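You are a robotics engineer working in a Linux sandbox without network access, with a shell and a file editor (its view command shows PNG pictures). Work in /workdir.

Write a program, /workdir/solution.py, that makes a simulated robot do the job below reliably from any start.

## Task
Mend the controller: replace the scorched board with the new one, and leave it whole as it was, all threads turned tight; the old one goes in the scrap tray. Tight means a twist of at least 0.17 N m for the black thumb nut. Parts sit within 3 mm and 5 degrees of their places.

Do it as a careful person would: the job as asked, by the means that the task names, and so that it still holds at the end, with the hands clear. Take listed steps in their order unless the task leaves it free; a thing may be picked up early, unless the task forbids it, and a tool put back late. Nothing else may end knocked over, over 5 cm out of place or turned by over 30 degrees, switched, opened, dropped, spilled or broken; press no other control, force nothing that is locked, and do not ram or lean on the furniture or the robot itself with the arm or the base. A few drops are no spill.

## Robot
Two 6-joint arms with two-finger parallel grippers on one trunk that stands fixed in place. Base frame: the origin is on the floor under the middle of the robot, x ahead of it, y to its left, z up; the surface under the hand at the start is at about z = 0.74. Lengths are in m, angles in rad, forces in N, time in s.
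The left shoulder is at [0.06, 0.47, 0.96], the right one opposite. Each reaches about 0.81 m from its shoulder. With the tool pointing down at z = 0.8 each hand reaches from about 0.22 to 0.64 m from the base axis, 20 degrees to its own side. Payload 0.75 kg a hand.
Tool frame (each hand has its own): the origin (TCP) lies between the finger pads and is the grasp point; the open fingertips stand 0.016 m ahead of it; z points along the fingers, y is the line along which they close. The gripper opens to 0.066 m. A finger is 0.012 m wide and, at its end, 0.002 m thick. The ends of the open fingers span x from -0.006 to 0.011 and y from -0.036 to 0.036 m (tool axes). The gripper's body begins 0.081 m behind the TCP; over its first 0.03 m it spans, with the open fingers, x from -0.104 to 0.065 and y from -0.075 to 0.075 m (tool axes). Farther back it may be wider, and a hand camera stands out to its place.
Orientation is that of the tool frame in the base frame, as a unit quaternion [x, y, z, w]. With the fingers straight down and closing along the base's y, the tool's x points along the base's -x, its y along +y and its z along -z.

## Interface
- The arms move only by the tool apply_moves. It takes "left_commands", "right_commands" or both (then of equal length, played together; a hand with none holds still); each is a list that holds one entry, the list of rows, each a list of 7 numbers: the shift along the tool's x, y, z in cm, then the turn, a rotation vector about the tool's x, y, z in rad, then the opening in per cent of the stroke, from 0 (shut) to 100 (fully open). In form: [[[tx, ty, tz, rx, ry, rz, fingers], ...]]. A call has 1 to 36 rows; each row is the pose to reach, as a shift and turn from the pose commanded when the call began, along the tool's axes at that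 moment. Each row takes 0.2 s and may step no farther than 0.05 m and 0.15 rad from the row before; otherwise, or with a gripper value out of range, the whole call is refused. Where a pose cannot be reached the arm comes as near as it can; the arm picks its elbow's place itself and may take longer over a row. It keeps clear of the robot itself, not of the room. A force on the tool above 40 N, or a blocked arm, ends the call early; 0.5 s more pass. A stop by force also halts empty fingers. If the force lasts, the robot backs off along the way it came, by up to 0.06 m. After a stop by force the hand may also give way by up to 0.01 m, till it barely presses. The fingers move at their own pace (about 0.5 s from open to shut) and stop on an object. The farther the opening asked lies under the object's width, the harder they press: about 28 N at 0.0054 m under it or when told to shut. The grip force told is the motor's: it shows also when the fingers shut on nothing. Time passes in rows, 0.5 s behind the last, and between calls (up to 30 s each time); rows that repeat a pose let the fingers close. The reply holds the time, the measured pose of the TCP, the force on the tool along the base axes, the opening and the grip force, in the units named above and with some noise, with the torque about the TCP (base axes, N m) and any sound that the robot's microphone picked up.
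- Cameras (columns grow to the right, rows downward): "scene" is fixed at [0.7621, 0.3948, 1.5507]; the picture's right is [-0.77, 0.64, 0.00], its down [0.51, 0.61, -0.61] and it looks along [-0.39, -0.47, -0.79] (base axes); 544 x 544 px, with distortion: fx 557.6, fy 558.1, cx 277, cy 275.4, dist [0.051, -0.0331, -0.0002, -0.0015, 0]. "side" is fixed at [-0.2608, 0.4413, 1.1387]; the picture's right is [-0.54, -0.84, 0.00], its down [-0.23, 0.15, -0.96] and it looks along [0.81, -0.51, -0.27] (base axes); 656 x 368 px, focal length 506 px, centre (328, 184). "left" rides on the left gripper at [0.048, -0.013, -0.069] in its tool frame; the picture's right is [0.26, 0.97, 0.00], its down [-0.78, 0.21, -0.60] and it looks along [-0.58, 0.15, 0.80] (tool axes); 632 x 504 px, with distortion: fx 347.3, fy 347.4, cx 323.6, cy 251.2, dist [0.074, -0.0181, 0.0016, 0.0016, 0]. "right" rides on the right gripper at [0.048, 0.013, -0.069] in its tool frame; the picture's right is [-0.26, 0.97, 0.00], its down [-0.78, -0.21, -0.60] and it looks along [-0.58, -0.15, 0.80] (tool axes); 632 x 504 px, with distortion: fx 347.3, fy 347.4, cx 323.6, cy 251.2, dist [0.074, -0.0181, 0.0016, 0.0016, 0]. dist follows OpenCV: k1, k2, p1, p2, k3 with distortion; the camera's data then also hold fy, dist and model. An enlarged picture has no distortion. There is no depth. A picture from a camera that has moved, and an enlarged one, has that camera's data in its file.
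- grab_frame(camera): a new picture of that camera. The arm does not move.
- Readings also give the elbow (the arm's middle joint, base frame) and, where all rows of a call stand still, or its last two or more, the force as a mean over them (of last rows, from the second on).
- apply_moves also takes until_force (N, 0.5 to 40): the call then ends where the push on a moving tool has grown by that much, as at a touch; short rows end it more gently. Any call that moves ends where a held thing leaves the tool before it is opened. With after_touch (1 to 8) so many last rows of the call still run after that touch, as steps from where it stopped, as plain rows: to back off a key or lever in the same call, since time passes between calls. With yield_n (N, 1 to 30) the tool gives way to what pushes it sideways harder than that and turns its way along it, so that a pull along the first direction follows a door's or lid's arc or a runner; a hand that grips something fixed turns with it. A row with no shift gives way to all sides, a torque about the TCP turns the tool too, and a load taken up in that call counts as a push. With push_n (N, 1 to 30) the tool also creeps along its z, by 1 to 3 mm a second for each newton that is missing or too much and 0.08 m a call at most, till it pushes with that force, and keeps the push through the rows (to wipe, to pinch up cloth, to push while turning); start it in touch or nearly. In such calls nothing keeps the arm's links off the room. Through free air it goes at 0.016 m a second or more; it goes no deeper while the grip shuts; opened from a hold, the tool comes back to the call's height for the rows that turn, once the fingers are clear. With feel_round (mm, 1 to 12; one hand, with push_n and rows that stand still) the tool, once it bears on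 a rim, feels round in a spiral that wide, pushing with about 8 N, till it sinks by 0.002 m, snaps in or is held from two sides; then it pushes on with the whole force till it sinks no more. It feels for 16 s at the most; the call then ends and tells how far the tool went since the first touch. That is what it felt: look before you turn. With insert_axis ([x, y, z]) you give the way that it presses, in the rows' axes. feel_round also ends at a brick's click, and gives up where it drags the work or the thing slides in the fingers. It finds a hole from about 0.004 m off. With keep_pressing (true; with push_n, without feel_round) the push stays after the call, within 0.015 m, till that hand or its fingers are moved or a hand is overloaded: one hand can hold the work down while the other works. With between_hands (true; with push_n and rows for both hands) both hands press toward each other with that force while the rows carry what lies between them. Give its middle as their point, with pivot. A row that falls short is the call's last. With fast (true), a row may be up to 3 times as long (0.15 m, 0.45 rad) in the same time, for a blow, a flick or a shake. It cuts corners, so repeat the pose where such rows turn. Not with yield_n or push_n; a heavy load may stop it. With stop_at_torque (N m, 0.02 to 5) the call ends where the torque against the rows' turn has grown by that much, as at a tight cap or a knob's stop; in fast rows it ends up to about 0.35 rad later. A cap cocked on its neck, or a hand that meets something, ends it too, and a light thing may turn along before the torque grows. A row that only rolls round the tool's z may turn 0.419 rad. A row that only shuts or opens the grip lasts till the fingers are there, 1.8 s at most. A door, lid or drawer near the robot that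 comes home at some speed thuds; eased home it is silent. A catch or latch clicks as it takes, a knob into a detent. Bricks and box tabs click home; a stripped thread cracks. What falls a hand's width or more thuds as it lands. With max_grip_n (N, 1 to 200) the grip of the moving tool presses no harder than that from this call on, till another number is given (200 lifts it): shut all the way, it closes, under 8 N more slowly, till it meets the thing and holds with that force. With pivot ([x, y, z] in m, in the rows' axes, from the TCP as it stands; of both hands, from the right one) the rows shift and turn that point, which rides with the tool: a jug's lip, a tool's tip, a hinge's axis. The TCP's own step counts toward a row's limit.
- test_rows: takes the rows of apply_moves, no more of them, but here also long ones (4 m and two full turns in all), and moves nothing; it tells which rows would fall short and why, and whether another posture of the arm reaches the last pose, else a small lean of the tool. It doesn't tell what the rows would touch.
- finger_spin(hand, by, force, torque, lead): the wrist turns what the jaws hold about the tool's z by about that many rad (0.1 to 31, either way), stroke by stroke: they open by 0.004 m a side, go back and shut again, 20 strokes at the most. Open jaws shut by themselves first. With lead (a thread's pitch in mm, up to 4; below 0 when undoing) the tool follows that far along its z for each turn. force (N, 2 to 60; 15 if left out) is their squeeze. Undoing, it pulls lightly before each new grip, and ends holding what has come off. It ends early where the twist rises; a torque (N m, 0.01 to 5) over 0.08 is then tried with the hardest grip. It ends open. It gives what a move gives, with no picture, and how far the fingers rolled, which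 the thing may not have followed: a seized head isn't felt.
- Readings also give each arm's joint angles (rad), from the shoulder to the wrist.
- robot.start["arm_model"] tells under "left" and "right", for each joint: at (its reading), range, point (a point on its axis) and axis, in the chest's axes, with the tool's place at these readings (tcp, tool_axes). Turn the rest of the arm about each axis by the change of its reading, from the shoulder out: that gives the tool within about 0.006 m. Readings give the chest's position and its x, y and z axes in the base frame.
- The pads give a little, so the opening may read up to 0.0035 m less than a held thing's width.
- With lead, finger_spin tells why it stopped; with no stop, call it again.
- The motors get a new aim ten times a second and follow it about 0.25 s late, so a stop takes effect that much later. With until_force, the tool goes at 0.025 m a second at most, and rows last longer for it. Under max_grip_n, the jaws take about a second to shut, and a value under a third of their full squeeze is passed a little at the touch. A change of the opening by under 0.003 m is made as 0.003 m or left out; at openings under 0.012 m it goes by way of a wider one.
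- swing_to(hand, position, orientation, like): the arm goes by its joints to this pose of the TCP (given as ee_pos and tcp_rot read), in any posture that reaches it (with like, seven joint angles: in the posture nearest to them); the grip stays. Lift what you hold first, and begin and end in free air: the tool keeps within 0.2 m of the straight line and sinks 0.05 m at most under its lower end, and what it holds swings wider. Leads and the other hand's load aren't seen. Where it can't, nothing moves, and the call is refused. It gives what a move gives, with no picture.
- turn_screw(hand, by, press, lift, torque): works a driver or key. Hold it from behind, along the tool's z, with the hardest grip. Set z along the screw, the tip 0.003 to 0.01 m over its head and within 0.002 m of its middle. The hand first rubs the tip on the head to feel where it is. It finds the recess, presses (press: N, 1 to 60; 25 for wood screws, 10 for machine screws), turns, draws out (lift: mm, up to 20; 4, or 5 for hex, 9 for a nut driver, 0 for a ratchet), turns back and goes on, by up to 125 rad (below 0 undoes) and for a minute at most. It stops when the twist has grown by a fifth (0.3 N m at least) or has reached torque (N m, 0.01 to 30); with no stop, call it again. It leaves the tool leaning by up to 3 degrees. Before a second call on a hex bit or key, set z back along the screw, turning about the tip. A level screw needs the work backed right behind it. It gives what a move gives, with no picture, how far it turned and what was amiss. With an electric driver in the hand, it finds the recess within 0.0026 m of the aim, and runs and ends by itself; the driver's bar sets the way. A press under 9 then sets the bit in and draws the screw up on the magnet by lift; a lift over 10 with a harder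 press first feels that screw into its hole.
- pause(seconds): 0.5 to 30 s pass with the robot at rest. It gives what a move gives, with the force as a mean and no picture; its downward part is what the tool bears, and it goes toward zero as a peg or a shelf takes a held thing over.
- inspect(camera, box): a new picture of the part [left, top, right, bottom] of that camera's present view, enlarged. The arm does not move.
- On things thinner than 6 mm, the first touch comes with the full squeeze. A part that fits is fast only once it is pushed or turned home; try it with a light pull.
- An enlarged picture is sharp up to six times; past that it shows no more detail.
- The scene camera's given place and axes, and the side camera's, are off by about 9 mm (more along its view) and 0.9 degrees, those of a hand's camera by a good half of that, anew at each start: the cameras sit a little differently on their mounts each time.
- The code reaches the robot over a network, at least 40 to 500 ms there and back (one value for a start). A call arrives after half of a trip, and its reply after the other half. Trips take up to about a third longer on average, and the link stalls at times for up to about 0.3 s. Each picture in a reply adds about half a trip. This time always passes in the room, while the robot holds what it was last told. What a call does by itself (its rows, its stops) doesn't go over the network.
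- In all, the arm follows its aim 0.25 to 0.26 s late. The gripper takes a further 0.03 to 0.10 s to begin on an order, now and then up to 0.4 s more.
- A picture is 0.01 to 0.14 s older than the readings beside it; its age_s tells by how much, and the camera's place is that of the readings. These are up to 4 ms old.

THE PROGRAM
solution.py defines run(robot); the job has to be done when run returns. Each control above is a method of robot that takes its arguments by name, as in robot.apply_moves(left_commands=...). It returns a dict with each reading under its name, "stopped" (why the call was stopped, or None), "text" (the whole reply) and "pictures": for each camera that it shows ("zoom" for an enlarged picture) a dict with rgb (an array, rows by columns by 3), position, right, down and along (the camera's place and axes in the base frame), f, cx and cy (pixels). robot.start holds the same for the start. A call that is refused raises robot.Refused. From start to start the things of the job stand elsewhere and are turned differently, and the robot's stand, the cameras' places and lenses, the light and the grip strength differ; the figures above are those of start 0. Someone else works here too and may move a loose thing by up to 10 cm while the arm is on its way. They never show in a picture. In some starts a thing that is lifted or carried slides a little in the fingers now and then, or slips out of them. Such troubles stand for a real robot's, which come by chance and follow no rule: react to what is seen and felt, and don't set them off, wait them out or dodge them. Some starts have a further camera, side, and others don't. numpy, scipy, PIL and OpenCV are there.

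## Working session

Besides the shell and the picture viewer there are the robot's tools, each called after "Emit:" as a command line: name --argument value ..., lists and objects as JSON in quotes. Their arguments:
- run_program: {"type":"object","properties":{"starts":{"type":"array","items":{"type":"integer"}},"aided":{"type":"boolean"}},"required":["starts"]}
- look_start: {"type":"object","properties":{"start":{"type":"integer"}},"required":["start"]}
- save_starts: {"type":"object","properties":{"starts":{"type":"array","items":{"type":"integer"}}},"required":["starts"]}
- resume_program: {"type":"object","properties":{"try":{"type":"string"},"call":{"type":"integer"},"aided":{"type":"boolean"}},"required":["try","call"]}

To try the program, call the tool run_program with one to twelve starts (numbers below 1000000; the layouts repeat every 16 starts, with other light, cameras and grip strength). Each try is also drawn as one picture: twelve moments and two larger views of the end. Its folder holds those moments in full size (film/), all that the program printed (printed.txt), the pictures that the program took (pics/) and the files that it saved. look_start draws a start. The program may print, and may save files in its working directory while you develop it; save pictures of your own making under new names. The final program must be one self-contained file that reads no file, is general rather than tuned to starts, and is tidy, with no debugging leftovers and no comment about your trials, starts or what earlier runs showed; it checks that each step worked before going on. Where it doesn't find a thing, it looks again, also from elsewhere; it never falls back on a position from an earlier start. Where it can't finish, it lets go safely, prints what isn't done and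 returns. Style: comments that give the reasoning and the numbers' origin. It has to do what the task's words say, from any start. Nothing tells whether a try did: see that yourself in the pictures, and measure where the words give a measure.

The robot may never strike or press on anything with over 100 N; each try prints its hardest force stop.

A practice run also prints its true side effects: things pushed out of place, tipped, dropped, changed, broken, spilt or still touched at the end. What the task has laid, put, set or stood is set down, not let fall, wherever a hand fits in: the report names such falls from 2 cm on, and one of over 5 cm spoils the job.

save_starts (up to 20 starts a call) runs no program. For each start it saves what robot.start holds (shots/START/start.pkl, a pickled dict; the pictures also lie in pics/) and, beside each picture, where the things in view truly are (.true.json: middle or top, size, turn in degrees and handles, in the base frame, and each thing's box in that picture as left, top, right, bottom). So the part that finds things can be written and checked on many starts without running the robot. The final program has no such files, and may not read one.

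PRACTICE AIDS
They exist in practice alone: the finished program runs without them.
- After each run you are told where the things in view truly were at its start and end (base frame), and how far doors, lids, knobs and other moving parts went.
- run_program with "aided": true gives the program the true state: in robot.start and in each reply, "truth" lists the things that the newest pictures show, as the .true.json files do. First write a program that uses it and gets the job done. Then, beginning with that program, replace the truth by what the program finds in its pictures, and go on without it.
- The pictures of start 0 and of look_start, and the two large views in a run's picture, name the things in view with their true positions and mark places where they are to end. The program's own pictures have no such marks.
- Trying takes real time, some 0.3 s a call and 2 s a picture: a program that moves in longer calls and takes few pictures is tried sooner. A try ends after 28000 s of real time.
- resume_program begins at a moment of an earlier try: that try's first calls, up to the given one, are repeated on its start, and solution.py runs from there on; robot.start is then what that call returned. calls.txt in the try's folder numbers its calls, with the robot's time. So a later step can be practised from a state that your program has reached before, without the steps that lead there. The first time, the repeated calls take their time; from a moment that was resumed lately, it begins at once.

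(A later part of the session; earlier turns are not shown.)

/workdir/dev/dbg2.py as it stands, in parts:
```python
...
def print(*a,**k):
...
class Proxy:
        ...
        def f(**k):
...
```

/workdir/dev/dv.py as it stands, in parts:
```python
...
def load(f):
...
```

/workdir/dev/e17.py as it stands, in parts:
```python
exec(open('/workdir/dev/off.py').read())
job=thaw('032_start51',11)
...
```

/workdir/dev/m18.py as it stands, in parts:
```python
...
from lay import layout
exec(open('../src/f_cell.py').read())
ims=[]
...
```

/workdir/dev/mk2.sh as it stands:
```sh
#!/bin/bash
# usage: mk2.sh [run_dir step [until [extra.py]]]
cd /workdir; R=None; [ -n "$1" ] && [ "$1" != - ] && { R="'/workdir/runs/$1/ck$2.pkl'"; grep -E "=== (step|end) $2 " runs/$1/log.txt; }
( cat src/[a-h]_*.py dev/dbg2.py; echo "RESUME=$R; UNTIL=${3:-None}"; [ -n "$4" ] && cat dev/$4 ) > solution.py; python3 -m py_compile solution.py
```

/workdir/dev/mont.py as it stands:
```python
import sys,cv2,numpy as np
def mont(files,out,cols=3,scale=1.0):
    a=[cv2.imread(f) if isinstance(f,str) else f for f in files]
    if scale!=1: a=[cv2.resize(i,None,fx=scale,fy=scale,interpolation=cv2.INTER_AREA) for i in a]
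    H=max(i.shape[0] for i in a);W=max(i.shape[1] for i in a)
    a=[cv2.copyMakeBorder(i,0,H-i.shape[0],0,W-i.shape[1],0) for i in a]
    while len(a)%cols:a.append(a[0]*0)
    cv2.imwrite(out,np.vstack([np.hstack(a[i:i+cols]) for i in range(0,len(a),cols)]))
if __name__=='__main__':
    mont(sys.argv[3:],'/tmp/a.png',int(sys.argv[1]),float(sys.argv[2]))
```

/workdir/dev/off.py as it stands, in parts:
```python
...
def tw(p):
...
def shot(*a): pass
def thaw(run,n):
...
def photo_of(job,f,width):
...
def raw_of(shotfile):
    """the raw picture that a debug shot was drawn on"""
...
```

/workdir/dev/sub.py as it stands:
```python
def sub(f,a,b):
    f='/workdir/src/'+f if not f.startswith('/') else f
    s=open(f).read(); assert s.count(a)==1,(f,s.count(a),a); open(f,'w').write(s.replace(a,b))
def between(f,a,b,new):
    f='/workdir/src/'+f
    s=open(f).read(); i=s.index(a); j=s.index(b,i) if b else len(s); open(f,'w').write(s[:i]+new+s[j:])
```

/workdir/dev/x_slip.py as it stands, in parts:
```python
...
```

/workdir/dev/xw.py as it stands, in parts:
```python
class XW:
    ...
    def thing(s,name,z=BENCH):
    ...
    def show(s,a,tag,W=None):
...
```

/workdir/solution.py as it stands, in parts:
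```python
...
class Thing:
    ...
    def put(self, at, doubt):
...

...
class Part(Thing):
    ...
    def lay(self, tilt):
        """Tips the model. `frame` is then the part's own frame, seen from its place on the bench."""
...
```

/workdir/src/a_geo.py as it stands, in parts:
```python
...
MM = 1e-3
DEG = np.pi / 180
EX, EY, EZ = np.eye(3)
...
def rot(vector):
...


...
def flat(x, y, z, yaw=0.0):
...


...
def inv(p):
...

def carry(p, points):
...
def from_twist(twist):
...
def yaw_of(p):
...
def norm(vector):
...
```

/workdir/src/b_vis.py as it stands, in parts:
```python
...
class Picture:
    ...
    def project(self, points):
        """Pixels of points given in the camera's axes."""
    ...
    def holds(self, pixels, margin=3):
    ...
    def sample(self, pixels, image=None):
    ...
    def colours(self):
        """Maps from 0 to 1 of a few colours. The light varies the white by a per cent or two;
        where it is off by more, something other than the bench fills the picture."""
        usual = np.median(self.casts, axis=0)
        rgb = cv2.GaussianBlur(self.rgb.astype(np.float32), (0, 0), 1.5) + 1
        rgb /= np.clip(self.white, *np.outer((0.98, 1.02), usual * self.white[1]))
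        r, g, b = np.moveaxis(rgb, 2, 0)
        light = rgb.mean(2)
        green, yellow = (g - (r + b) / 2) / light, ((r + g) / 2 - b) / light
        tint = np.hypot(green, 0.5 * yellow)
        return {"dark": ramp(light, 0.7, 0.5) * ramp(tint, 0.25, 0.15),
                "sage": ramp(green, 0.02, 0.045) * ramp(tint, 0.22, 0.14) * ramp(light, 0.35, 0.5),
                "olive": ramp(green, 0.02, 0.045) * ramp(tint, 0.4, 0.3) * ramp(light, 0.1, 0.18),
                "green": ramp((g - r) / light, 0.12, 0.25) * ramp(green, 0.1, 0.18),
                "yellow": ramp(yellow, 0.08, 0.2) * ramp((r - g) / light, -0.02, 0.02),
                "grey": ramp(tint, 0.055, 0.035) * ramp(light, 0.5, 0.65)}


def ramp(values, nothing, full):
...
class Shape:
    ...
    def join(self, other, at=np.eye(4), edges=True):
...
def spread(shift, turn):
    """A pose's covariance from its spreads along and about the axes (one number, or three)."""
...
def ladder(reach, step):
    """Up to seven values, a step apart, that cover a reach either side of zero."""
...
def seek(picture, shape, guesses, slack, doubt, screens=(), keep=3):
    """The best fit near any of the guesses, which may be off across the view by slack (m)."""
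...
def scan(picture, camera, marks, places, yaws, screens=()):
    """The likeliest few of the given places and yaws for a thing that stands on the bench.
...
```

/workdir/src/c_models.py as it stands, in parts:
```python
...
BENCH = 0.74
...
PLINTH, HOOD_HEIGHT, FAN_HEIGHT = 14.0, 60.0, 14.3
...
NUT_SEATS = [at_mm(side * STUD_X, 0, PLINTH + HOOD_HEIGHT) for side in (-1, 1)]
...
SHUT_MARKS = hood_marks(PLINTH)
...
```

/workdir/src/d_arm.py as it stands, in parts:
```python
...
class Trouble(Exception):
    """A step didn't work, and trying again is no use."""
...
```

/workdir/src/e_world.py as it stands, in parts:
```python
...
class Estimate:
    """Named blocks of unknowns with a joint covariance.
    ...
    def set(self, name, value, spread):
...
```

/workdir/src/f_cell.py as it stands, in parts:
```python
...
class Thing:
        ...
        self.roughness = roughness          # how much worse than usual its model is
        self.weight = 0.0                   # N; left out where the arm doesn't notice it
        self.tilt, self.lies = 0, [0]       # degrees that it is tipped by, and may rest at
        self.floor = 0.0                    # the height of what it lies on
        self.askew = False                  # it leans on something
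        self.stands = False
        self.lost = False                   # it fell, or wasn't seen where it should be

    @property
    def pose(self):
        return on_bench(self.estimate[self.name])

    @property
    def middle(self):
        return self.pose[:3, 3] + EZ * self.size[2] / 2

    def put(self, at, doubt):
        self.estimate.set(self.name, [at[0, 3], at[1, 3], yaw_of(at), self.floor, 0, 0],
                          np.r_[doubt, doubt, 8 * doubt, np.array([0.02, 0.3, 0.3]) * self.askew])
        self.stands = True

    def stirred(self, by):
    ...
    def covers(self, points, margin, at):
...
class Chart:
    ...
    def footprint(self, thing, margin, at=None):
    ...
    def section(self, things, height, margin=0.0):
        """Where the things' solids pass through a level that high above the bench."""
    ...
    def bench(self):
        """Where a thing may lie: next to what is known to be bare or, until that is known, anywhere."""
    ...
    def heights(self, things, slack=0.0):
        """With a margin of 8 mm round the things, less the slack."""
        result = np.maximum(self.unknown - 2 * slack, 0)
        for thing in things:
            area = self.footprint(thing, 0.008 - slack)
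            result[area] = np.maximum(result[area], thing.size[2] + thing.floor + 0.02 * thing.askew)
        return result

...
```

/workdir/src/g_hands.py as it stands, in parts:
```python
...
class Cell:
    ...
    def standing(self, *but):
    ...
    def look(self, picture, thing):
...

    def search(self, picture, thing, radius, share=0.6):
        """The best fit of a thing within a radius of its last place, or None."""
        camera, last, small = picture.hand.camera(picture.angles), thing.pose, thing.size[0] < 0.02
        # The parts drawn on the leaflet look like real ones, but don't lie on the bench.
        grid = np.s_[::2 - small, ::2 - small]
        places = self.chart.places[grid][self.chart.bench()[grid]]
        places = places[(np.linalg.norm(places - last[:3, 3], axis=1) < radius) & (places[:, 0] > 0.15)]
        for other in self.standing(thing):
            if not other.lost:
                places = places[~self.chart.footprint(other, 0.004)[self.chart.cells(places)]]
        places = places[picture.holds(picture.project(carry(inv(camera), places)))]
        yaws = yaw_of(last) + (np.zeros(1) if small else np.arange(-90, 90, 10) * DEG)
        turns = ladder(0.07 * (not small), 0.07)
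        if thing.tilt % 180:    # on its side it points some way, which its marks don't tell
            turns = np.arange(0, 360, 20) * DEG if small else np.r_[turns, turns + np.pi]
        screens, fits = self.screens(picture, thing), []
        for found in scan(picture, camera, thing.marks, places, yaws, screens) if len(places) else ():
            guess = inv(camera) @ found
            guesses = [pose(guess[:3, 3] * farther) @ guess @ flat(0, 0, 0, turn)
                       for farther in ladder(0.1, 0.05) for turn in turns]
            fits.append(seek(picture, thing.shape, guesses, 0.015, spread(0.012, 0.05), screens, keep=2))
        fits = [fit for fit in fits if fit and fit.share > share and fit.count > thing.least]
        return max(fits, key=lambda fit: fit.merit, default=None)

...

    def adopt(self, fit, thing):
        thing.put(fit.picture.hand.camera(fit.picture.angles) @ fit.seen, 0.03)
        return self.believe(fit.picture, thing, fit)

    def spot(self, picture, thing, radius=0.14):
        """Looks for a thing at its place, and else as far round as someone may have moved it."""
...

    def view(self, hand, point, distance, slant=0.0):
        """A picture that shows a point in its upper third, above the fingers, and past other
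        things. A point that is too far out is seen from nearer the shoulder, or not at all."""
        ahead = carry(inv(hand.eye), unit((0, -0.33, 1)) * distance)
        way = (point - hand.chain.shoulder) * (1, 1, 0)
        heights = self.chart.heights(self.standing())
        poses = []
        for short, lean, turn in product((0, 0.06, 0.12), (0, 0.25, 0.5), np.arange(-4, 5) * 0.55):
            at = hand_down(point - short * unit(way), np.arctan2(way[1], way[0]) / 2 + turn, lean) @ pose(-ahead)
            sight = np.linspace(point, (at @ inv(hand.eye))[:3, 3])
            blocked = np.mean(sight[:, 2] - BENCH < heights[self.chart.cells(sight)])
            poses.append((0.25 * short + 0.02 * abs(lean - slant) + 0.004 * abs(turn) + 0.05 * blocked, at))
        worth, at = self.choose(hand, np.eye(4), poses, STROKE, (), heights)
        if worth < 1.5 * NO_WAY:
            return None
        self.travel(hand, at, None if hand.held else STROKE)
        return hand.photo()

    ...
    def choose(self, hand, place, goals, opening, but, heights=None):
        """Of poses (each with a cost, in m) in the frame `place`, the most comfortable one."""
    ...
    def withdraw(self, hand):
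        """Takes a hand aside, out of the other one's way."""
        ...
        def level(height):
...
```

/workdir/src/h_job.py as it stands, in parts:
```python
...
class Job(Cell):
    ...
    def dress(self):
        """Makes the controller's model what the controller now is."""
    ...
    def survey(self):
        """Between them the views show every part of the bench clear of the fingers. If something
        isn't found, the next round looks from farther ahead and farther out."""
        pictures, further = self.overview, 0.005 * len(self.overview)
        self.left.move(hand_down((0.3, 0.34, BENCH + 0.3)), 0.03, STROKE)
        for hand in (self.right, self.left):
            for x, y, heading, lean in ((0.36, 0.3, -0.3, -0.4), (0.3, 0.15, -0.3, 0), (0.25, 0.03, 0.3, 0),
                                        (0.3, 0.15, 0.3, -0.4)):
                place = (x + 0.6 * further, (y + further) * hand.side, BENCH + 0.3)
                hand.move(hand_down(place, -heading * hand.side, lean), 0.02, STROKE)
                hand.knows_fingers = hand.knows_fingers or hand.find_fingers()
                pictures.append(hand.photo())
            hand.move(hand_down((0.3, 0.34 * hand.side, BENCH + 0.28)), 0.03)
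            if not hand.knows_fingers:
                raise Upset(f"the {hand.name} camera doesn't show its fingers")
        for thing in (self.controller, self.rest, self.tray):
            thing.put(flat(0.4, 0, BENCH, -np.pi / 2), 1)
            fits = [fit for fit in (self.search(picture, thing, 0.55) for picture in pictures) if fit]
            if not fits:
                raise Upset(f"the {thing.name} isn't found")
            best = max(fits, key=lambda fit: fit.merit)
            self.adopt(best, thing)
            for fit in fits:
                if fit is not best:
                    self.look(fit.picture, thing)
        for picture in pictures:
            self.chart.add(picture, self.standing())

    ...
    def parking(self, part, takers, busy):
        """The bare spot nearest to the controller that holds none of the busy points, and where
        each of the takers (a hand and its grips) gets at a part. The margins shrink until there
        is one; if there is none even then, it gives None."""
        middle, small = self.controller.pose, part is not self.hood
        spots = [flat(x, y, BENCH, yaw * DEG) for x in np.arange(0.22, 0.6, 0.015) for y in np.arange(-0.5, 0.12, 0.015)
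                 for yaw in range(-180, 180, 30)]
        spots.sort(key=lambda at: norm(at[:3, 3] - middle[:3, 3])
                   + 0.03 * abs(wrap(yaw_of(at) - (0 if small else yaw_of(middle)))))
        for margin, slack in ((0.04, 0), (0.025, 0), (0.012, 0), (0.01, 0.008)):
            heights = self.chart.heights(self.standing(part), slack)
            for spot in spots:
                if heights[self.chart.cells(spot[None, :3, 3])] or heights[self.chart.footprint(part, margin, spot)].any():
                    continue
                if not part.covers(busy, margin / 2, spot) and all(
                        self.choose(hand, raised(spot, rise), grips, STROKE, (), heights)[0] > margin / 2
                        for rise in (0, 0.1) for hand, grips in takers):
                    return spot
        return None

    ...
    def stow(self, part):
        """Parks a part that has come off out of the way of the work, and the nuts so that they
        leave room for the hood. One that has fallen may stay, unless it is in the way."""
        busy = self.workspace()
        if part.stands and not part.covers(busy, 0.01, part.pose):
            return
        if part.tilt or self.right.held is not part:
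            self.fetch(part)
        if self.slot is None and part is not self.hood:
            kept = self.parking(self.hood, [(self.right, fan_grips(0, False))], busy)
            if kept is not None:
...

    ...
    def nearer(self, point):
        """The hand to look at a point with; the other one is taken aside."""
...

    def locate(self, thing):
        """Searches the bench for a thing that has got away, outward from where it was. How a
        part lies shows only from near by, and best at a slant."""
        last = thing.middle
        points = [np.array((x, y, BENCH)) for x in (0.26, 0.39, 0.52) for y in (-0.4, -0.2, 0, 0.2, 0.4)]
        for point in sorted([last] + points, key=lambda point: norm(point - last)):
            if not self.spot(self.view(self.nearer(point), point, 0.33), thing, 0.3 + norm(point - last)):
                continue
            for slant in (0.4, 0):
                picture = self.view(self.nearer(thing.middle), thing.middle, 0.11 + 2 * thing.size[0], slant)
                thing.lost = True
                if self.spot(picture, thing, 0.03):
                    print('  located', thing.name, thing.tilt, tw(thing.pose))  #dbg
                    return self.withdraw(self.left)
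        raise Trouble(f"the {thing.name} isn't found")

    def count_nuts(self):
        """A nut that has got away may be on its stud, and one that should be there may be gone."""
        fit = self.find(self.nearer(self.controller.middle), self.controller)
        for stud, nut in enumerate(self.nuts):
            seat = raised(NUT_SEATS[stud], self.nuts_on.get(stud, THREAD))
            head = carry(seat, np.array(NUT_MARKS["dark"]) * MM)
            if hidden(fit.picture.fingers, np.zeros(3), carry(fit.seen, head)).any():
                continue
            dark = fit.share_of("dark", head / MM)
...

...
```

```bash
cd /workdir && python3 - <<'E'
exec(open('dev/sub.py').read())
sub('h_job.py','''            thing.put(flat(0.4, 0, BENCH, -np.pi / 2), 1)
''','''            self.estimate.set(thing.name, (0.4, 0, -np.pi / 2, 0, 0, 0), 0)
''')
between('g_hands.py','    def search(','    def adopt(','''    def ground(self, thing):
        """Where a thing may lie: on the bench beside the others, or at its floor on top of them."""
        chart, others = self.chart, [other for other in self.standing(thing) if not other.lost]
        if thing.floor:
            return chart.section(others, thing.floor - 0.002, 0.004) & ~chart.section(others, thing.floor + 0.006)
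        # The parts drawn on the leaflet look like real ones, but don't lie on the bench.
        return chart.bench() & ~np.any([chart.footprint(other, 0.004) for other in others], axis=0)

    def search(self, picture, thing, radius, share=0.6):
        """The best fit of a thing within a radius of its last place, or None."""
        camera, last, small = picture.hand.camera(picture.angles), thing.pose, thing.size[0] < 0.02
        grid = np.s_[::2 - small, ::2 - small]
        places = self.chart.places[grid][self.ground(thing)[grid]] + EZ * thing.floor
        places = places[(np.linalg.norm((places - last[:3, 3])[:, :2], axis=1) < radius) & (places[:, 0] > 0.15)]
        places = places[picture.holds(picture.project(carry(inv(camera), places)))]
        yaws = yaw_of(last) + (np.zeros(1) if small else np.arange(-90, 90, 10) * DEG)
        turns = ladder(0.07 * (not small), 0.07)
        if thing.tilt % 180:    # on its side it points some way, which its marks don't tell
            turns = np.arange(0, 360, 20) * DEG if small else np.r_[turns, turns + np.pi]
        screens, marks, fits = self.screens(picture, thing), thing.marks, []
        blinds = screens
        if thing.floor:     # there is no bench round it, and only what rises higher can hide it
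            marks = {colour: points for colour, points in marks.items() if colour != "grey"}
            above = np.array([0, 0, -1, BENCH + thing.floor + 0.006]) @ camera
            blinds = [np.vstack([planes, above]) for planes in screens]
        for found in scan(picture, camera, marks, places, yaws, blinds) if len(places) else ():
            guess = inv(camera) @ found
            guesses = [pose(guess[:3, 3] * farther) @ guess @ flat(0, 0, 0, turn)
                       for farther in ladder(0.1, 0.05) for turn in turns]
            fits.append(seek(picture, thing.shape, guesses, 0.015, spread(0.012, 0.05), screens, keep=2))
        fits = [fit for fit in fits if fit and fit.share > share and fit.count > thing.least]
        return max(fits, key=lambda fit: fit.merit, default=None)

    def propped(self, fit, part):
        """Fits a part again, tipped by up to 25 degrees each way, as if it leant on something."""
        centre = pose(EZ * part.size[2] / 2)
        guesses = [fit.seen @ centre @ pose(turn=rot(turn)) @ inv(centre)
                   for turn in product(ladder(0.4, 0.2), ladder(0.3, 0.15), ladder(0.1, 0.1))]
        return seek(fit.picture, part.shape, guesses, 0.02, spread(0.012, 0.15), self.screens(fit.picture, part))

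    def rummage(self, picture, part, radius):
        """Searches for a part in each way that it may lie, and leaves it in the likeliest."""
        ways = []
        for tilt in part.lies:
            part.lay(tilt)
            fit = self.search(picture, part, radius, 0.25)
            if fit and fit.share > 0.5:
                ways.append((fit.merit, tilt, False, fit))
            # Only on a large part does a slight tilt show. It has to fit clearly better than level.
            if fit and fit.share < 0.7 and part.size[0] > 0.02 and (fit := self.propped(fit, part)).share > 0.6:
                ways.append((0.8 * fit.merit, tilt, True, fit))
        print('  lies', part.name, part.floor, [(t, a, '%.2f/%d' % (f.share, f.count)) for _, t, a, f in ways]); ways or shot(picture, None, 'NONE')  #dbg
        _, tilt, part.askew, fit = max(ways, key=lambda way: way[0], default=(0, 0, False, None))
        part.lay(tilt)
        return fit

''')
E
cat > dev/m25.py <<'E'
exec(open('/workdir/dev/off.py').read())
import time
def fix(job):
    e=job.estimate;new=Estimate()
    for n,s in e.slots.items():
        if len(s)==9: new.set(n,e.value[s],np.sqrt(np.diag(e.doubt)[s]))
        else: new.set(n,np.r_[e.value[s],0,0,0],np.r_[np.sqrt(np.diag(e.doubt)[s]),0,0,0])
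    job.estimate=job.left.estimate=job.right.estimate=new
    for t in job.things: t.estimate=new;t.floor=0.0;t.askew=False
    return job
def draw(p,fit,name):
    im=np.ascontiguousarray(p.rgb[:,:,::-1])
    if fit:
        for q,h in zip(fit.trace.pixels,fit.hits): cv2.circle(im,(int(q[0]),int(q[1])),1,(0,255,0) if h else (0,0,255),-1)
    cv2.imwrite(name,im);return name
if __name__=='__main__':
  out=[]
  for run,shots in (('049_start0',['s031']),('049_start1',['s032']),('049_start4',['s036']),('049_start5',['s031'])):
    job=fix(thaw(run,2));job.nuts_on={1:0.0};job.dress();nut=job.nuts[0]
    for s in shots:
        p=photo_of(job,raw_of(glob.glob('/workdir/runs/%s/%s_*'%(run,s))[0]),0.066)
        job.controller.stirred(0.003);job.look(p,job.controller)
        best=None
        for floor in (0.074,0.0883):
            nut.floor=floor;nut.put(job.controller.pose,0.03);nut.lost=True
            t=time.time();fit=job.rummage(p,nut,0.3)
            print(run,floor,fit and tw(inv(job.controller.pose)@p.hand.camera(p.angles)@fit.seen),'%.1fs'%(time.time()-t))
            out.append(draw(p,fit,'/tmp/o%d.png'%len(out)))
  mont(out,4,0.6) if 0 else os.system('python3 /workdir/dev/mont.py 4 0.6 '+' '.join(out))
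E
python3 dev/m25.py
```

```text
  see r controller 0.86/443 [-1.7 2.3 -0.2 | 0.2 0.1 -0.6] chi 0
  lies left nut 0.074 [(0, False, '0.89/51'), (52, False, '0.68/37'), (90, False, '0.51/39'), (180, False, '0.64/39')]
049_start0 0.074 [-51.1 2.4 72.1 | -0.6 0.3 -0.0] 0.8s
  lies left nut 0.0883 [(0, False, '0.61/35'), (52, False, '0.68/40'), (90, False, '0.60/47'), (180, False, '0.61/37')]
049_start0 0.0883 [-5.2 -19.9 124.4 | 0.2 0.4 179.4] 1.8s
  see r controller 0.87/381 [-1.8 -0.7 -0.6 | 0.2 0.6 0.1] chi 1
  lies left nut 0.074 []
049_start1 0.074 None 0.7s
  lies left nut 0.0883 [(0, False, '0.64/39'), (52, False, '0.71/44'), (90, False, '0.51/37'), (180, False, '0.52/42')]
049_start1 0.0883 [13.3 -18.3 118.7 | 0.1 -0.1 -140.2] 1.7s
  see r controller 0.90/441 [-5.7 -0.5 0.4 | 0.0 0.4 0.3] chi 1
  lies left nut 0.074 [(52, False, '0.57/32')]
049_start4 0.074 [27.8 -15.3 71.6 | -0.1 -0.0 -119.9] 0.7s
  lies left nut 0.0883 [(0, False, '0.70/38'), (52, False, '0.69/42'), (90, False, '0.61/43'), (180, False, '0.64/50')]
049_start4 0.0883 [2.2 -6.6 95.5 | 0.4 0.7 0.0] 2.3s
  see r controller 0.81/435 [-3.8 -2.5 0.4 | 0.2 -0.4 -1.2] chi 2
  lies left nut 0.074 [(0, False, '0.69/39')]
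049_start5 0.074 [67.1 0.5 83.2 | -0.1 0.3 -0.0] 0.7s
  lies left nut 0.0883 [(0, False, '0.67/41'), (52, False, '0.68/42'), (90, False, '0.55/41'), (180, False, '0.59/48')]
049_start5 0.0883 [14.5 -16.8 118.1 | 0.1 -0.2 -139.9] 1.8s
```

```bash
cd /workdir && python3 - <<'E'
import cv2,numpy as np
ims=[]
for i,(x,y) in zip((0,2,4,6),((250,130),(350,160),(330,160),(360,150))):
    im=cv2.imread('/tmp/o%d.png'%i);ims.append(cv2.resize(im[y-70:y+70,x-130:x+130],None,fx=2.5,fy=2.5,interpolation=cv2.INTER_CUBIC))
cv2.imwrite('/tmp/a.png',np.vstack([np.hstack(ims[:2]),np.hstack(ims[2:])]))
E
```

```text
(no output)
```

View /tmp/a.png

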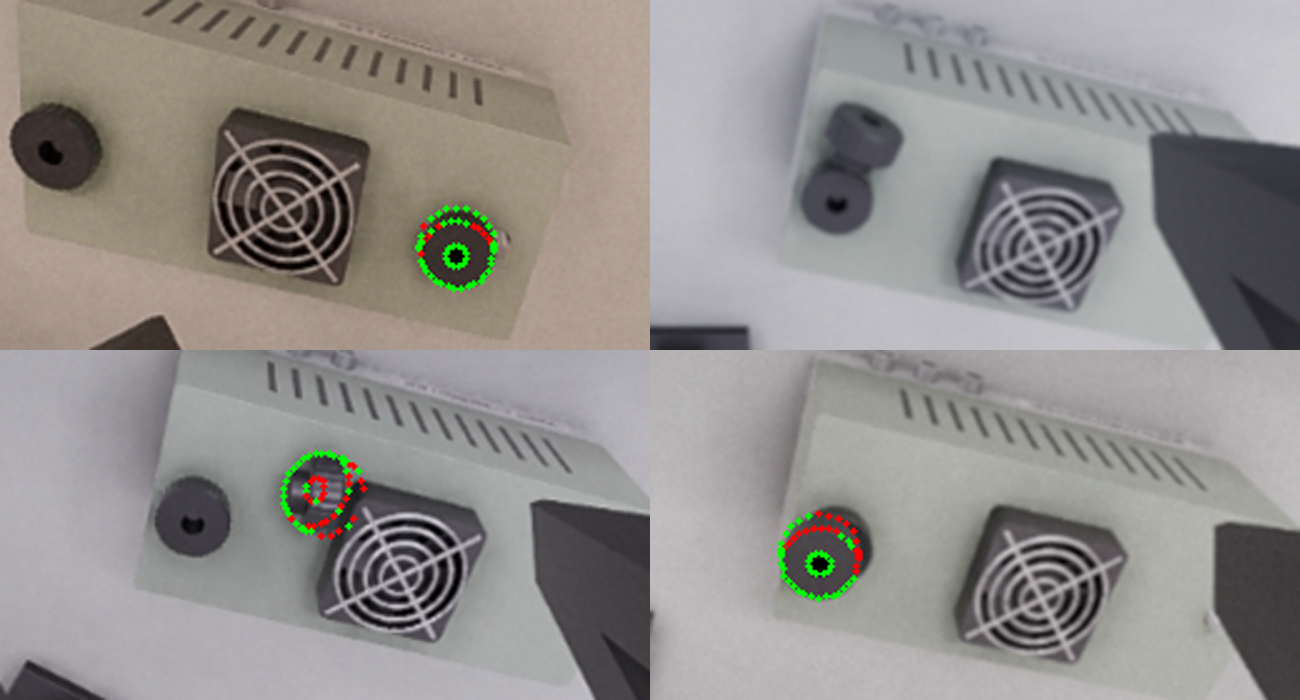

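```bash
cd /workdir && python3 - <<'E'
exec(open('dev/sub.py').read())
sub('f_cell.py','''        self.estimate.set(self.name, [at[0, 3], at[1, 3], yaw_of(at), self.floor, 0, 0],
                          np.r_[doubt, doubt, 8 * doubt, np.array([0.02, 0.3, 0.3]) * self.askew])
''','''        self.estimate.set(self.name, [at[0, 3], at[1, 3], yaw_of(at), self.floor, 0, 0],
                          [doubt, doubt, 8 * doubt, 0.015 * self.perched, 0.3 * self.askew, 0.3 * self.askew])
''')
sub('f_cell.py','''    def put(self, at''','''    @property
    def perched(self):
        return self.askew or self.floor > 0

    def put(self, at''')
sub('f_cell.py','''thing.size[2] + thing.floor + 0.02 * thing.askew)''','''thing.size[2] + thing.floor + 0.02 * thing.perched)''')
sub('g_hands.py','''    def view(self, hand, point, distance, slant=0.0):''','''    def view(self, hand, point, distance, slant=0.0, turns=np.arange(-4, 5) * 0.55):''')
sub('g_hands.py','''(0, 0.25, 0.5), np.arange(-4, 5) * 0.55):''','''(0, 0.25, 0.5), turns):''')
between('h_job.py','    def locate(','    def count_nuts(','''    def locate(self, thing):
        """Searches for a thing that has got away: from three sides where it was, since the others
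        hide what lies behind them, and then outward over the bench. A nut may also have stayed on
        the hood or on its fan. How a part lies shows only from near by, and best at a slant."""
        last, top = thing.middle, carry(self.controller.pose, NUT_SEATS[0][:3, 3] * EZ)
        points = [np.array((x, y, BENCH)) for x in (0.26, 0.39, 0.52) for y in (-0.4, -0.2, 0, 0.2, 0.4)]
        looks = [(0, point, 0.33) for point in sorted([last] + points, key=lambda point: norm(point - last))]
        looks[1:1] = [(0, last, 0.27, 0, (1.65 * side, 2.2 * side)) for side in (-1, 1)]
        if thing in self.nuts:
            looks.insert(1, (top[2] - BENCH, top, 0.18))
            looks.append((top[2] - BENCH + FAN_HEIGHT * MM, top, 0.16))
        for thing.floor, point, *how in looks:
            thing.lost = True
            if not self.spot(self.view(self.nearer(point), point, *how), thing, 0.3 + norm(point - last)):
                continue
            for slant in (0.4, 0):
                picture = self.view(self.nearer(thing.middle), thing.middle, 0.11 + 2 * thing.size[0], slant)
                thing.lost = True
                if self.spot(picture, thing, 0.03):
                    print('  located', thing.name, thing.tilt, thing.floor, thing.askew, tw(thing.pose))  #dbg
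                    return self.withdraw(self.left)
        raise Trouble(f"the {thing.name} isn't found")

''')
sub('h_job.py','''        heights = self.chart.heights(self.standing(part), slack)
        if self.choose(hand, part.pose''','''        heights = self.chart.heights(self.standing(part), slack)
        if part.floor:      # of the controller under it, only what rises higher is in the way
            rises = self.chart.section([self.controller], part.pose[2, 3] - BENCH + 0.004, 0.002 - slack / 4)
            heights = np.where(rises, heights, self.chart.heights(self.standing(part, self.controller), slack))
        if self.choose(hand, part.pose''')
sub('h_job.py','''        if part.stands and not part.covers(busy, 0.01, part.pose):''','''        if part.stands and not part.perched and not part.covers(busy, 0.01, part.pose):''')
E
cat > dev/m26.py <<'E'
exec(open('/workdir/dev/m25.py').read().split("if __name__")[0])
out=[]
for run,shots in (('049_start2',['s052','s053','s054']),('049_start8',['s060','s062','s063','s067','s068'])):
    job=fix(thaw(run,4));job.nuts_on={};job.hood_on=False;job.dress();part=job.hood
    for s in shots:
        p=photo_of(job,raw_of(glob.glob('/workdir/runs/%s/%s_*'%(run,s))[0]),0.066)
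        job.controller.stirred(0.003);job.look(p,job.controller)
        part.put(job.controller.pose,0.03);part.lost=True
        t=time.time();fit=job.rummage(p,part,0.4)
        print(run,s,part.tilt,part.askew,fit and tw(p.hand.camera(p.angles)@fit.seen),'%.1fs'%(time.time()-t))
        out.append(draw(p,fit,'/tmp/o%d.png'%len(out)))
os.system('python3 /workdir/dev/mont.py 4 0.6 '+' '.join(out))
E
python3 dev/m26.py | grep -v "see r"
```

```text
  lies hood 0.0 []
049_start2 s052 0 False None 5.1s
  lies hood 0.0 []
049_start2 s053 0 False None 5.8s
  lies hood 0.0 []
049_start2 s054 0 False None 4.6s
  lies hood 0.0 [(180, False, '0.61/191'), (180, True, '0.72/302')]
049_start8 s060 180 True [442.9 -107.3 745.1 | 12.9 -41.0 -147.2] 8.2s
  MISS r controller 0.00/0
  lies hood 0.0 []
049_start8 s062 0 False None 5.6s
  lies hood 0.0 [(0, False, '0.56/135')]
049_start8 s063 0 False [427.6 -60.4 709.4 | -0.1 -5.9 -152.2] 9.8s
  MISS r controller 0.00/0
  lies hood 0.0 []
049_start8 s067 0 False None 5.6s
  MISS r controller 0.00/0
  lies hood 0.0 [(180, False, '0.72/165')]
049_start8 s068 180 False [424.1 -75.8 716.0 | -1.2 -0.6 -152.3] 5.4s
```

View /tmp/a.png

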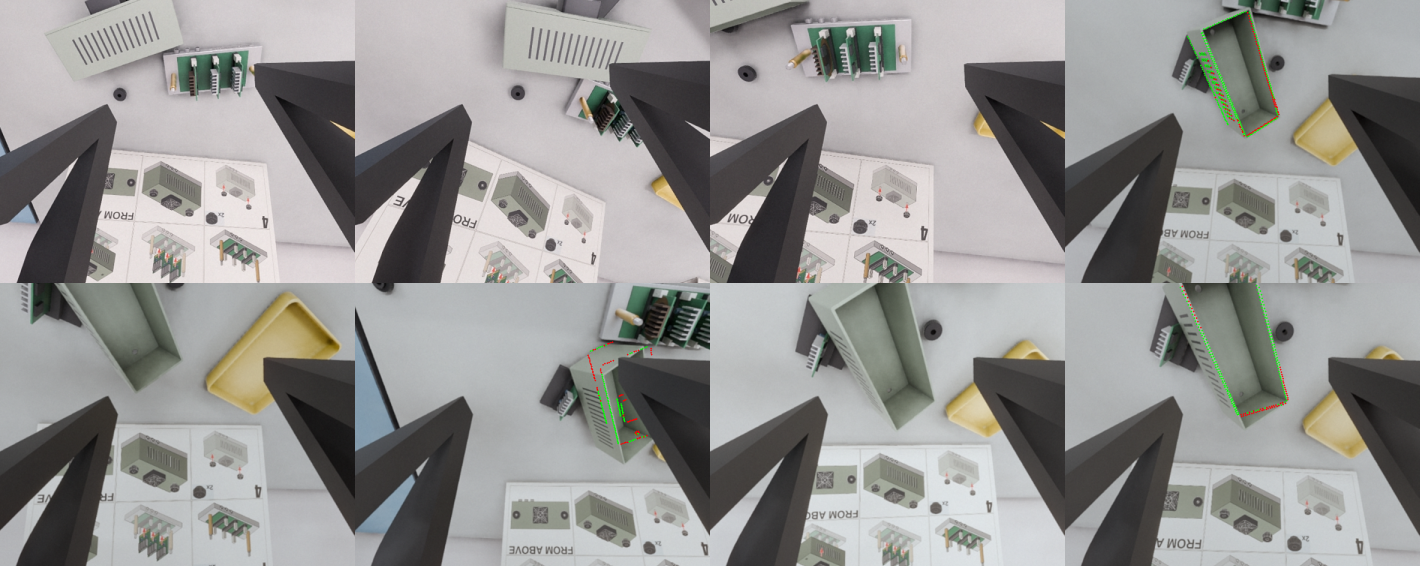

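```bash
cd /workdir && cat > dev/m27.py <<'E'
exec(open('/workdir/dev/m25.py').read().split("if __name__")[0])
_scan,_seek=scan,seek
def scan(*a):
    r=_scan(*a);print('   scan',[tw(x) for x in r]);return r
def seek(*a,**k):
    r=_seek(*a,**k);FITS.append(r);print('   seek %.2f/%d'%(r.share,r.count));return r
out=[]
run='049_start2'
job=fix(thaw(run,4));job.nuts_on={};job.hood_on=False;job.dress();part=job.hood
for s in ['s052','s053']:
    FITS=[]
    p=photo_of(job,raw_of(glob.glob('/workdir/runs/%s/%s_*'%(run,s))[0]),0.066)
    job.controller.stirred(0.003);job.look(p,job.controller)
    part.put(job.controller.pose,0.03);part.lost=True
    part.lay(90);FITS=[];fit=job.search(p,part,0.4,0.2)
    out.append(draw(p,fit,'/tmp/o%d.png'%len(out)))
    if fit: fit=job.propped(fit,part);print(tw(p.hand.camera(p.angles)@fit.seen))
    out.append(draw(p,fit,'/tmp/o%d.png'%len(out)))
    cv2.imwrite('/tmp/o%d.png'%len(out),np.dstack([p.colours['grey'],p.colours['olive'],p.colours['dark']])*255);out.append('/tmp/o%d.png'%len(out))
os.system('python3 /workdir/dev/mont.py 3 0.6 '+' '.join(out))
E
python3 dev/m27.py | grep -v "see r"
```

```text
   seek 0.78/955
   scan ['[544.0 -252.0 740.0 | -0.0 -0.0 -115.5]', '[520.0 -188.0 740.0 | -0.0 -0.0 -125.5]', '[536.0 -220.0 740.0 | -0.0 -0.0 -155.5]', '[512.0 -204.0 740.0 | -0.0 -0.0 -165.5]']
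   seek 0.26/39
   seek 0.24/71
   seek 0.35/71
   seek 0.24/70
   seek 0.78/27
   scan ['[576.0 -260.0 740.0 | -0.0 -0.0 -95.4]', '[536.0 -236.0 740.0 | -0.0 -0.0 -135.4]', '[576.0 -180.0 740.0 | 0.0 0.0 -85.4]', '[552.0 -252.0 740.0 | -0.0 -0.0 -115.4]']
   seek 0.39/51
   seek 0.14/40
   seek 0.45/131
   seek 0.20/37
   seek 0.46/139
[572.7 -186.5 770.1 | 8.7 -4.1 -85.2][ WARN:0@6.015] global loadsave.cpp:1063 imwrite_ Unsupported depth image for selected encoder is fallbacked to CV_8U.
```

View /tmp/a.png

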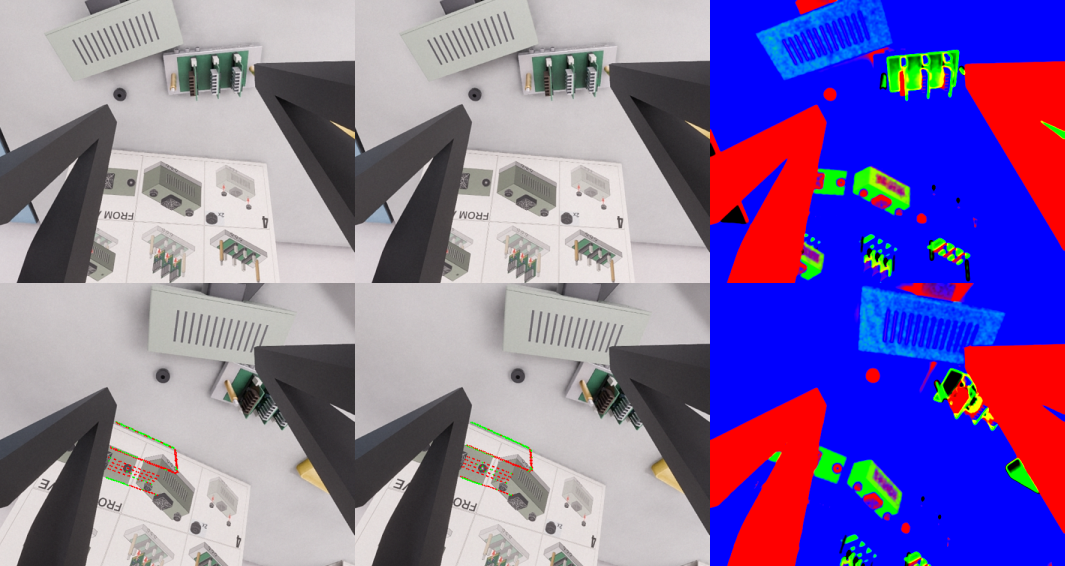

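```bash
cd /workdir && cat > dev/m28.py <<'E'
exec(open('/workdir/dev/off.py').read())
import re
rows=[]
for d in sorted(glob.glob('/workdir/runs/04[789]_*')):
    seen=[l.split() for l in open(d+'/seen.txt')]
    seen=[s for s in seen if s[1]=='controller'][:3]
    fs=sorted(glob.glob(d+'/pics/*_right.png'))[1:5]+sorted(glob.glob(d+'/pics/*_left.png'))[1:6]
    ps={f:load(f) for f in fs};small={f:cv2.resize(p.rgb[:,:,::-1],(60,48),interpolation=cv2.INTER_AREA).astype(float) for f,p in ps.items()}
    gs=[];ns=[];ls=[]
    for s in seen:
        im=cv2.imread(glob.glob(d+'/s%03d_*'%int(s[0]))[0]);im=cv2.resize(im,(60,48),interpolation=cv2.INTER_AREA).astype(float)
        p=ps[min(small,key=lambda f:np.abs(small[f]-im).mean())]
        usual=np.median(p.casts,axis=0);rgb=cv2.GaussianBlur(p.rgb.astype(np.float32),(0,0),1.5)+1
        rgb/=np.clip(p.white,*np.outer((0.98,1.02),usual*p.white[1]));r,g,b=np.moveaxis(rgb,2,0);light=rgb.mean(2);green=((g-(r+b)/2)/light).astype(np.float32)
        px=p.project(carry(from_twist(np.array(s[2:],float)),np.array(SHUT_MARKS['sage'])*MM));px=px[p.holds(px)]
        ok=p.sample(px,light.astype(np.float32));v=p.sample(px,green)[ok>0.5]
        if len(v): gs.append(np.median(v));ls.append(np.median(ok[ok>0.5]))
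        ns.append(np.percentile(green[(p.colours['grey']>0.9)],90))
    print(d[-8:],'%.3f'%min(gs),'L%.2f'%max(ls),'n%.3f'%max(ns),end=' | ')
E
python3 dev/m28.py
```

```text
start104 0.009 L0.97 n0.015 | start105 0.004 L1.04 n0.007 | start106 0.041 L0.87 n0.008 | start107 0.005 L0.96 n0.006 | start108 0.007 L1.00 n0.012 | start109 0.005 L0.95 n0.008 | start110 0.039 L0.96 n0.011 | start111 0.011 L0.94 n0.010 | start112 0.014 L1.04 n0.020 | start113 0.002 L0.97 n0.006 | start114 0.020 L1.08 n0.022 | start115 0.009 L0.96 n0.011 | start116 0.002 L1.06 n0.005 | start117 -0.003 L0.99 n0.007 | start118 0.006 L0.98 n0.011 | start119 0.050 L0.93 n0.011 | start120 0.001 L0.98 n0.008 | start121 0.002 L1.02 n0.004 | start122 0.044 L0.84 n0.008 | start123 0.003 L0.97 n0.006 | start124 -0.001 L1.02 n0.008 | start125 0.009 L0.99 n0.011 | start126 0.043 L0.93 n0.009 | start127 -0.001 L0.97 n0.010 | 9_start0 0.009 L1.00 n0.011 | 9_start1 -0.002 L1.01 n0.004 | 9_start2 0.025 L0.82 n0.008 | 9_start3 0.043 L0.90 n0.011 | 9_start4 0.039 L0.89 n0.014 | 9_start5 0.002 L0.98 n0.008 | 9_start6 -0.001 L0.99 n0.008 | 9_start8 -0.000 L1.01 n0.004 | 
```

```bash
cd /workdir && sed -i 's/\[1:5\]+sorted/[1:11]+sorted/; s/\[1:6\]/[1:11]/' dev/m28.py && sed -i "s/'%.3f'%min(gs),'L%.2f'%max(ls),'n%.3f'%max(ns)/'%.0f-%.0f'%(1e3*min(gs),1e3*max(gs)),'L%.2f'%max(ls),'n%.0f'%(1e3*max(ns))/; s/d\[-8:\]/d[-3:]/" dev/m28.py && python3 dev/m28.py
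```

```text
104 38-41 L0.94 n13 | 105 61-63 L0.86 n10 | 106 39-54 L0.87 n8 | 107 54-64 L0.83 n6 | 108 40-60 L0.88 n16 | 109 38-41 L0.94 n8 | 110 39-49 L0.96 n11 | 111 40-49 L0.91 n8 | 112 51-54 L0.87 n13 | 113 44-49 L0.93 n6 | 114 42-48 L0.94 n10 | 115 49-53 L0.93 n8 | 116 44-52 L0.90 n5 | 117 47-49 L0.89 n7 | 118 45-51 L0.93 n11 | 119 50-58 L0.93 n11 | 120 45-49 L0.93 n11 | 121 50-61 L0.86 n4 | 122 38-53 L0.85 n5 | 123 44-50 L0.88 n6 | 124 38-41 L0.91 n8 | 125 38-46 L0.95 n11 | 126 43-48 L0.93 n9 | 127 25-49 L0.96 n24 | rt0 57-60 L0.87 n11 | rt1 25-35 L0.94 n27 | rt2 44-50 L0.92 n16 | rt3 43-47 L0.90 n11 | rt4 39-47 L0.89 n14 | rt5 27-44 L0.96 n28 | rt6 44-52 L0.92 n13 | rt8 22-39 L0.96 n27 | 
```

```bash
cd /workdir && python3 - <<'E'
exec(open('dev/sub.py').read())
sub('b_vis.py','''"sage": ramp(green, 0.02, 0.045)''','''"sage": ramp(green, 0.015, 0.035)''')
sub('b_vis.py','''"olive": ramp(green, 0.02, 0.045)''','''"olive": ramp(green, 0.015, 0.035)''')
E
python3 dev/m26.py | grep -v "see r\|MISS"
```

```text
  lies hood 0.0 [(90, False, '1.00/190')]
049_start2 s052 90 False [320.5 -201.0 750.6 | -2.7 -0.6 116.6] 4.3s
  lies hood 0.0 [(90, False, '0.59/145'), (90, True, '0.95/230'), (180, False, '0.53/126')]
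049_start2 s053 90 True [320.4 -202.7 748.4 | -4.3 0.7 116.4] 6.5s
  lies hood 0.0 []
049_start2 s054 0 False None 4.8s
  lies hood 0.0 [(132, False, '0.53/235'), (132, True, '0.85/381'), (180, False, '0.63/195'), (180, True, '0.71/300')]
049_start8 s060 132 True [422.7 -76.3 745.9 | -5.9 22.1 -151.0] 8.1s
  lies hood 0.0 []
049_start8 s062 0 False None 5.9s
  lies hood 0.0 [(0, False, '0.56/135')]
049_start8 s063 0 False [427.6 -60.4 709.4 | -0.1 -5.9 -152.2] 10.0s
  lies hood 0.0 []
049_start8 s067 0 False None 6.4s
  lies hood 0.0 [(180, False, '0.72/165')]
049_start8 s068 180 False [424.1 -75.8 716.0 | -1.2 -0.6 -152.3] 6.1s
```

View /tmp/a.png

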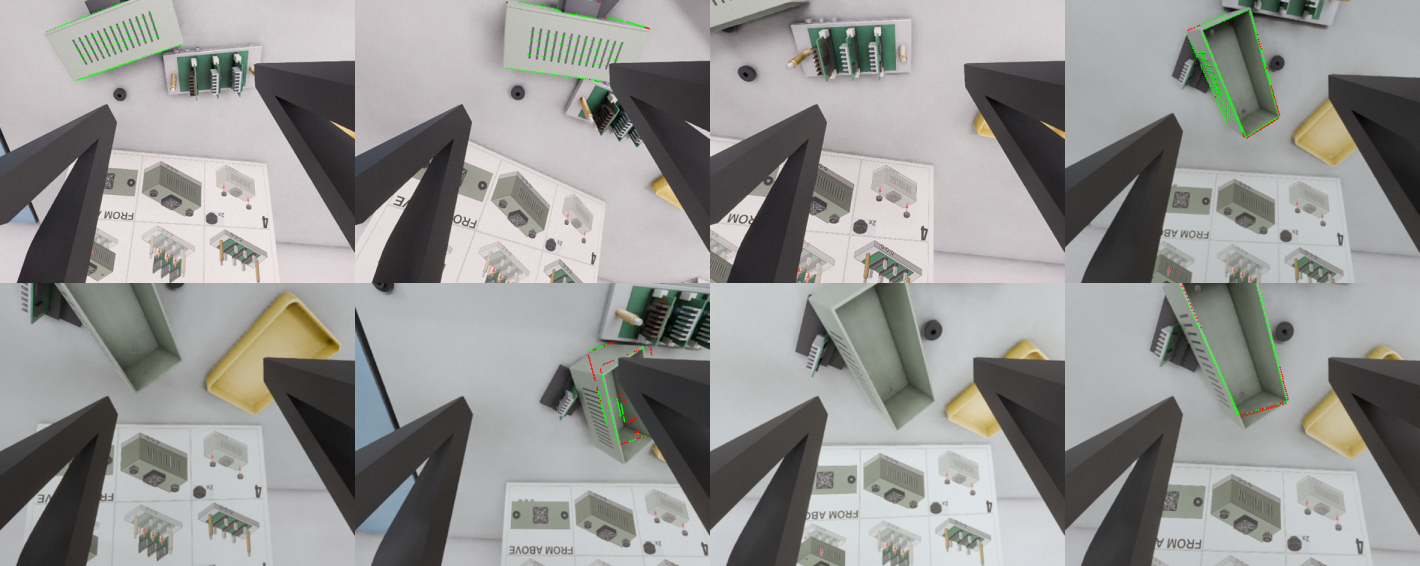

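```bash
cd /workdir && python3 - <<'E'
exec(open('dev/sub.py').read())
between('g_hands.py','    def rummage(','    def adopt(','''    def rummage(self, picture, part, radius):
        """Searches for a part in each way that it may lie, and leaves it in the likeliest.
        Only on a large part does it show whether it leans on something."""
        ways, large = [(0, 0, None)], part.size[0] > 0.02
        for tilt in part.lies:
            part.lay(tilt)
            fit = self.search(picture, part, radius, 0.25)
            if fit and fit.share > 0.5:
                ways.append((fit.merit, tilt, fit))
            if fit and fit.share < 0.7 and large and (fit := self.propped(fit, part)).share > 0.6:
                ways.append((0.8 * fit.merit, tilt, fit))   # with more freedom, it has to fit better
        print('  lies', part.name, part.floor, [(t, '%.2f/%d' % (f.share, f.count)) for _, t, f in ways[1:]]); ways[1:] or shot(picture, None, 'NONE')  #dbg
        _, tilt, fit = max(ways, key=lambda way: way[0])
        part.lay(tilt)
        if fit and large:
            points = part.shape.rows[:, :3]
            heights = carry(picture.hand.camera(picture.angles) @ fit.seen, points)[:, 2] - BENCH
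            # The arm's errors account for 7 mm. What seems to lie deeper in the bench is a false fit.
            part.askew = fit.share > 0.6 and heights.min() > -0.007 and np.abs(heights - points[:, 2]).max() > 0.007
        return fit

''')
E
dev/mk2.sh - 0 None x_slip.py
```

```text
(no output)
```

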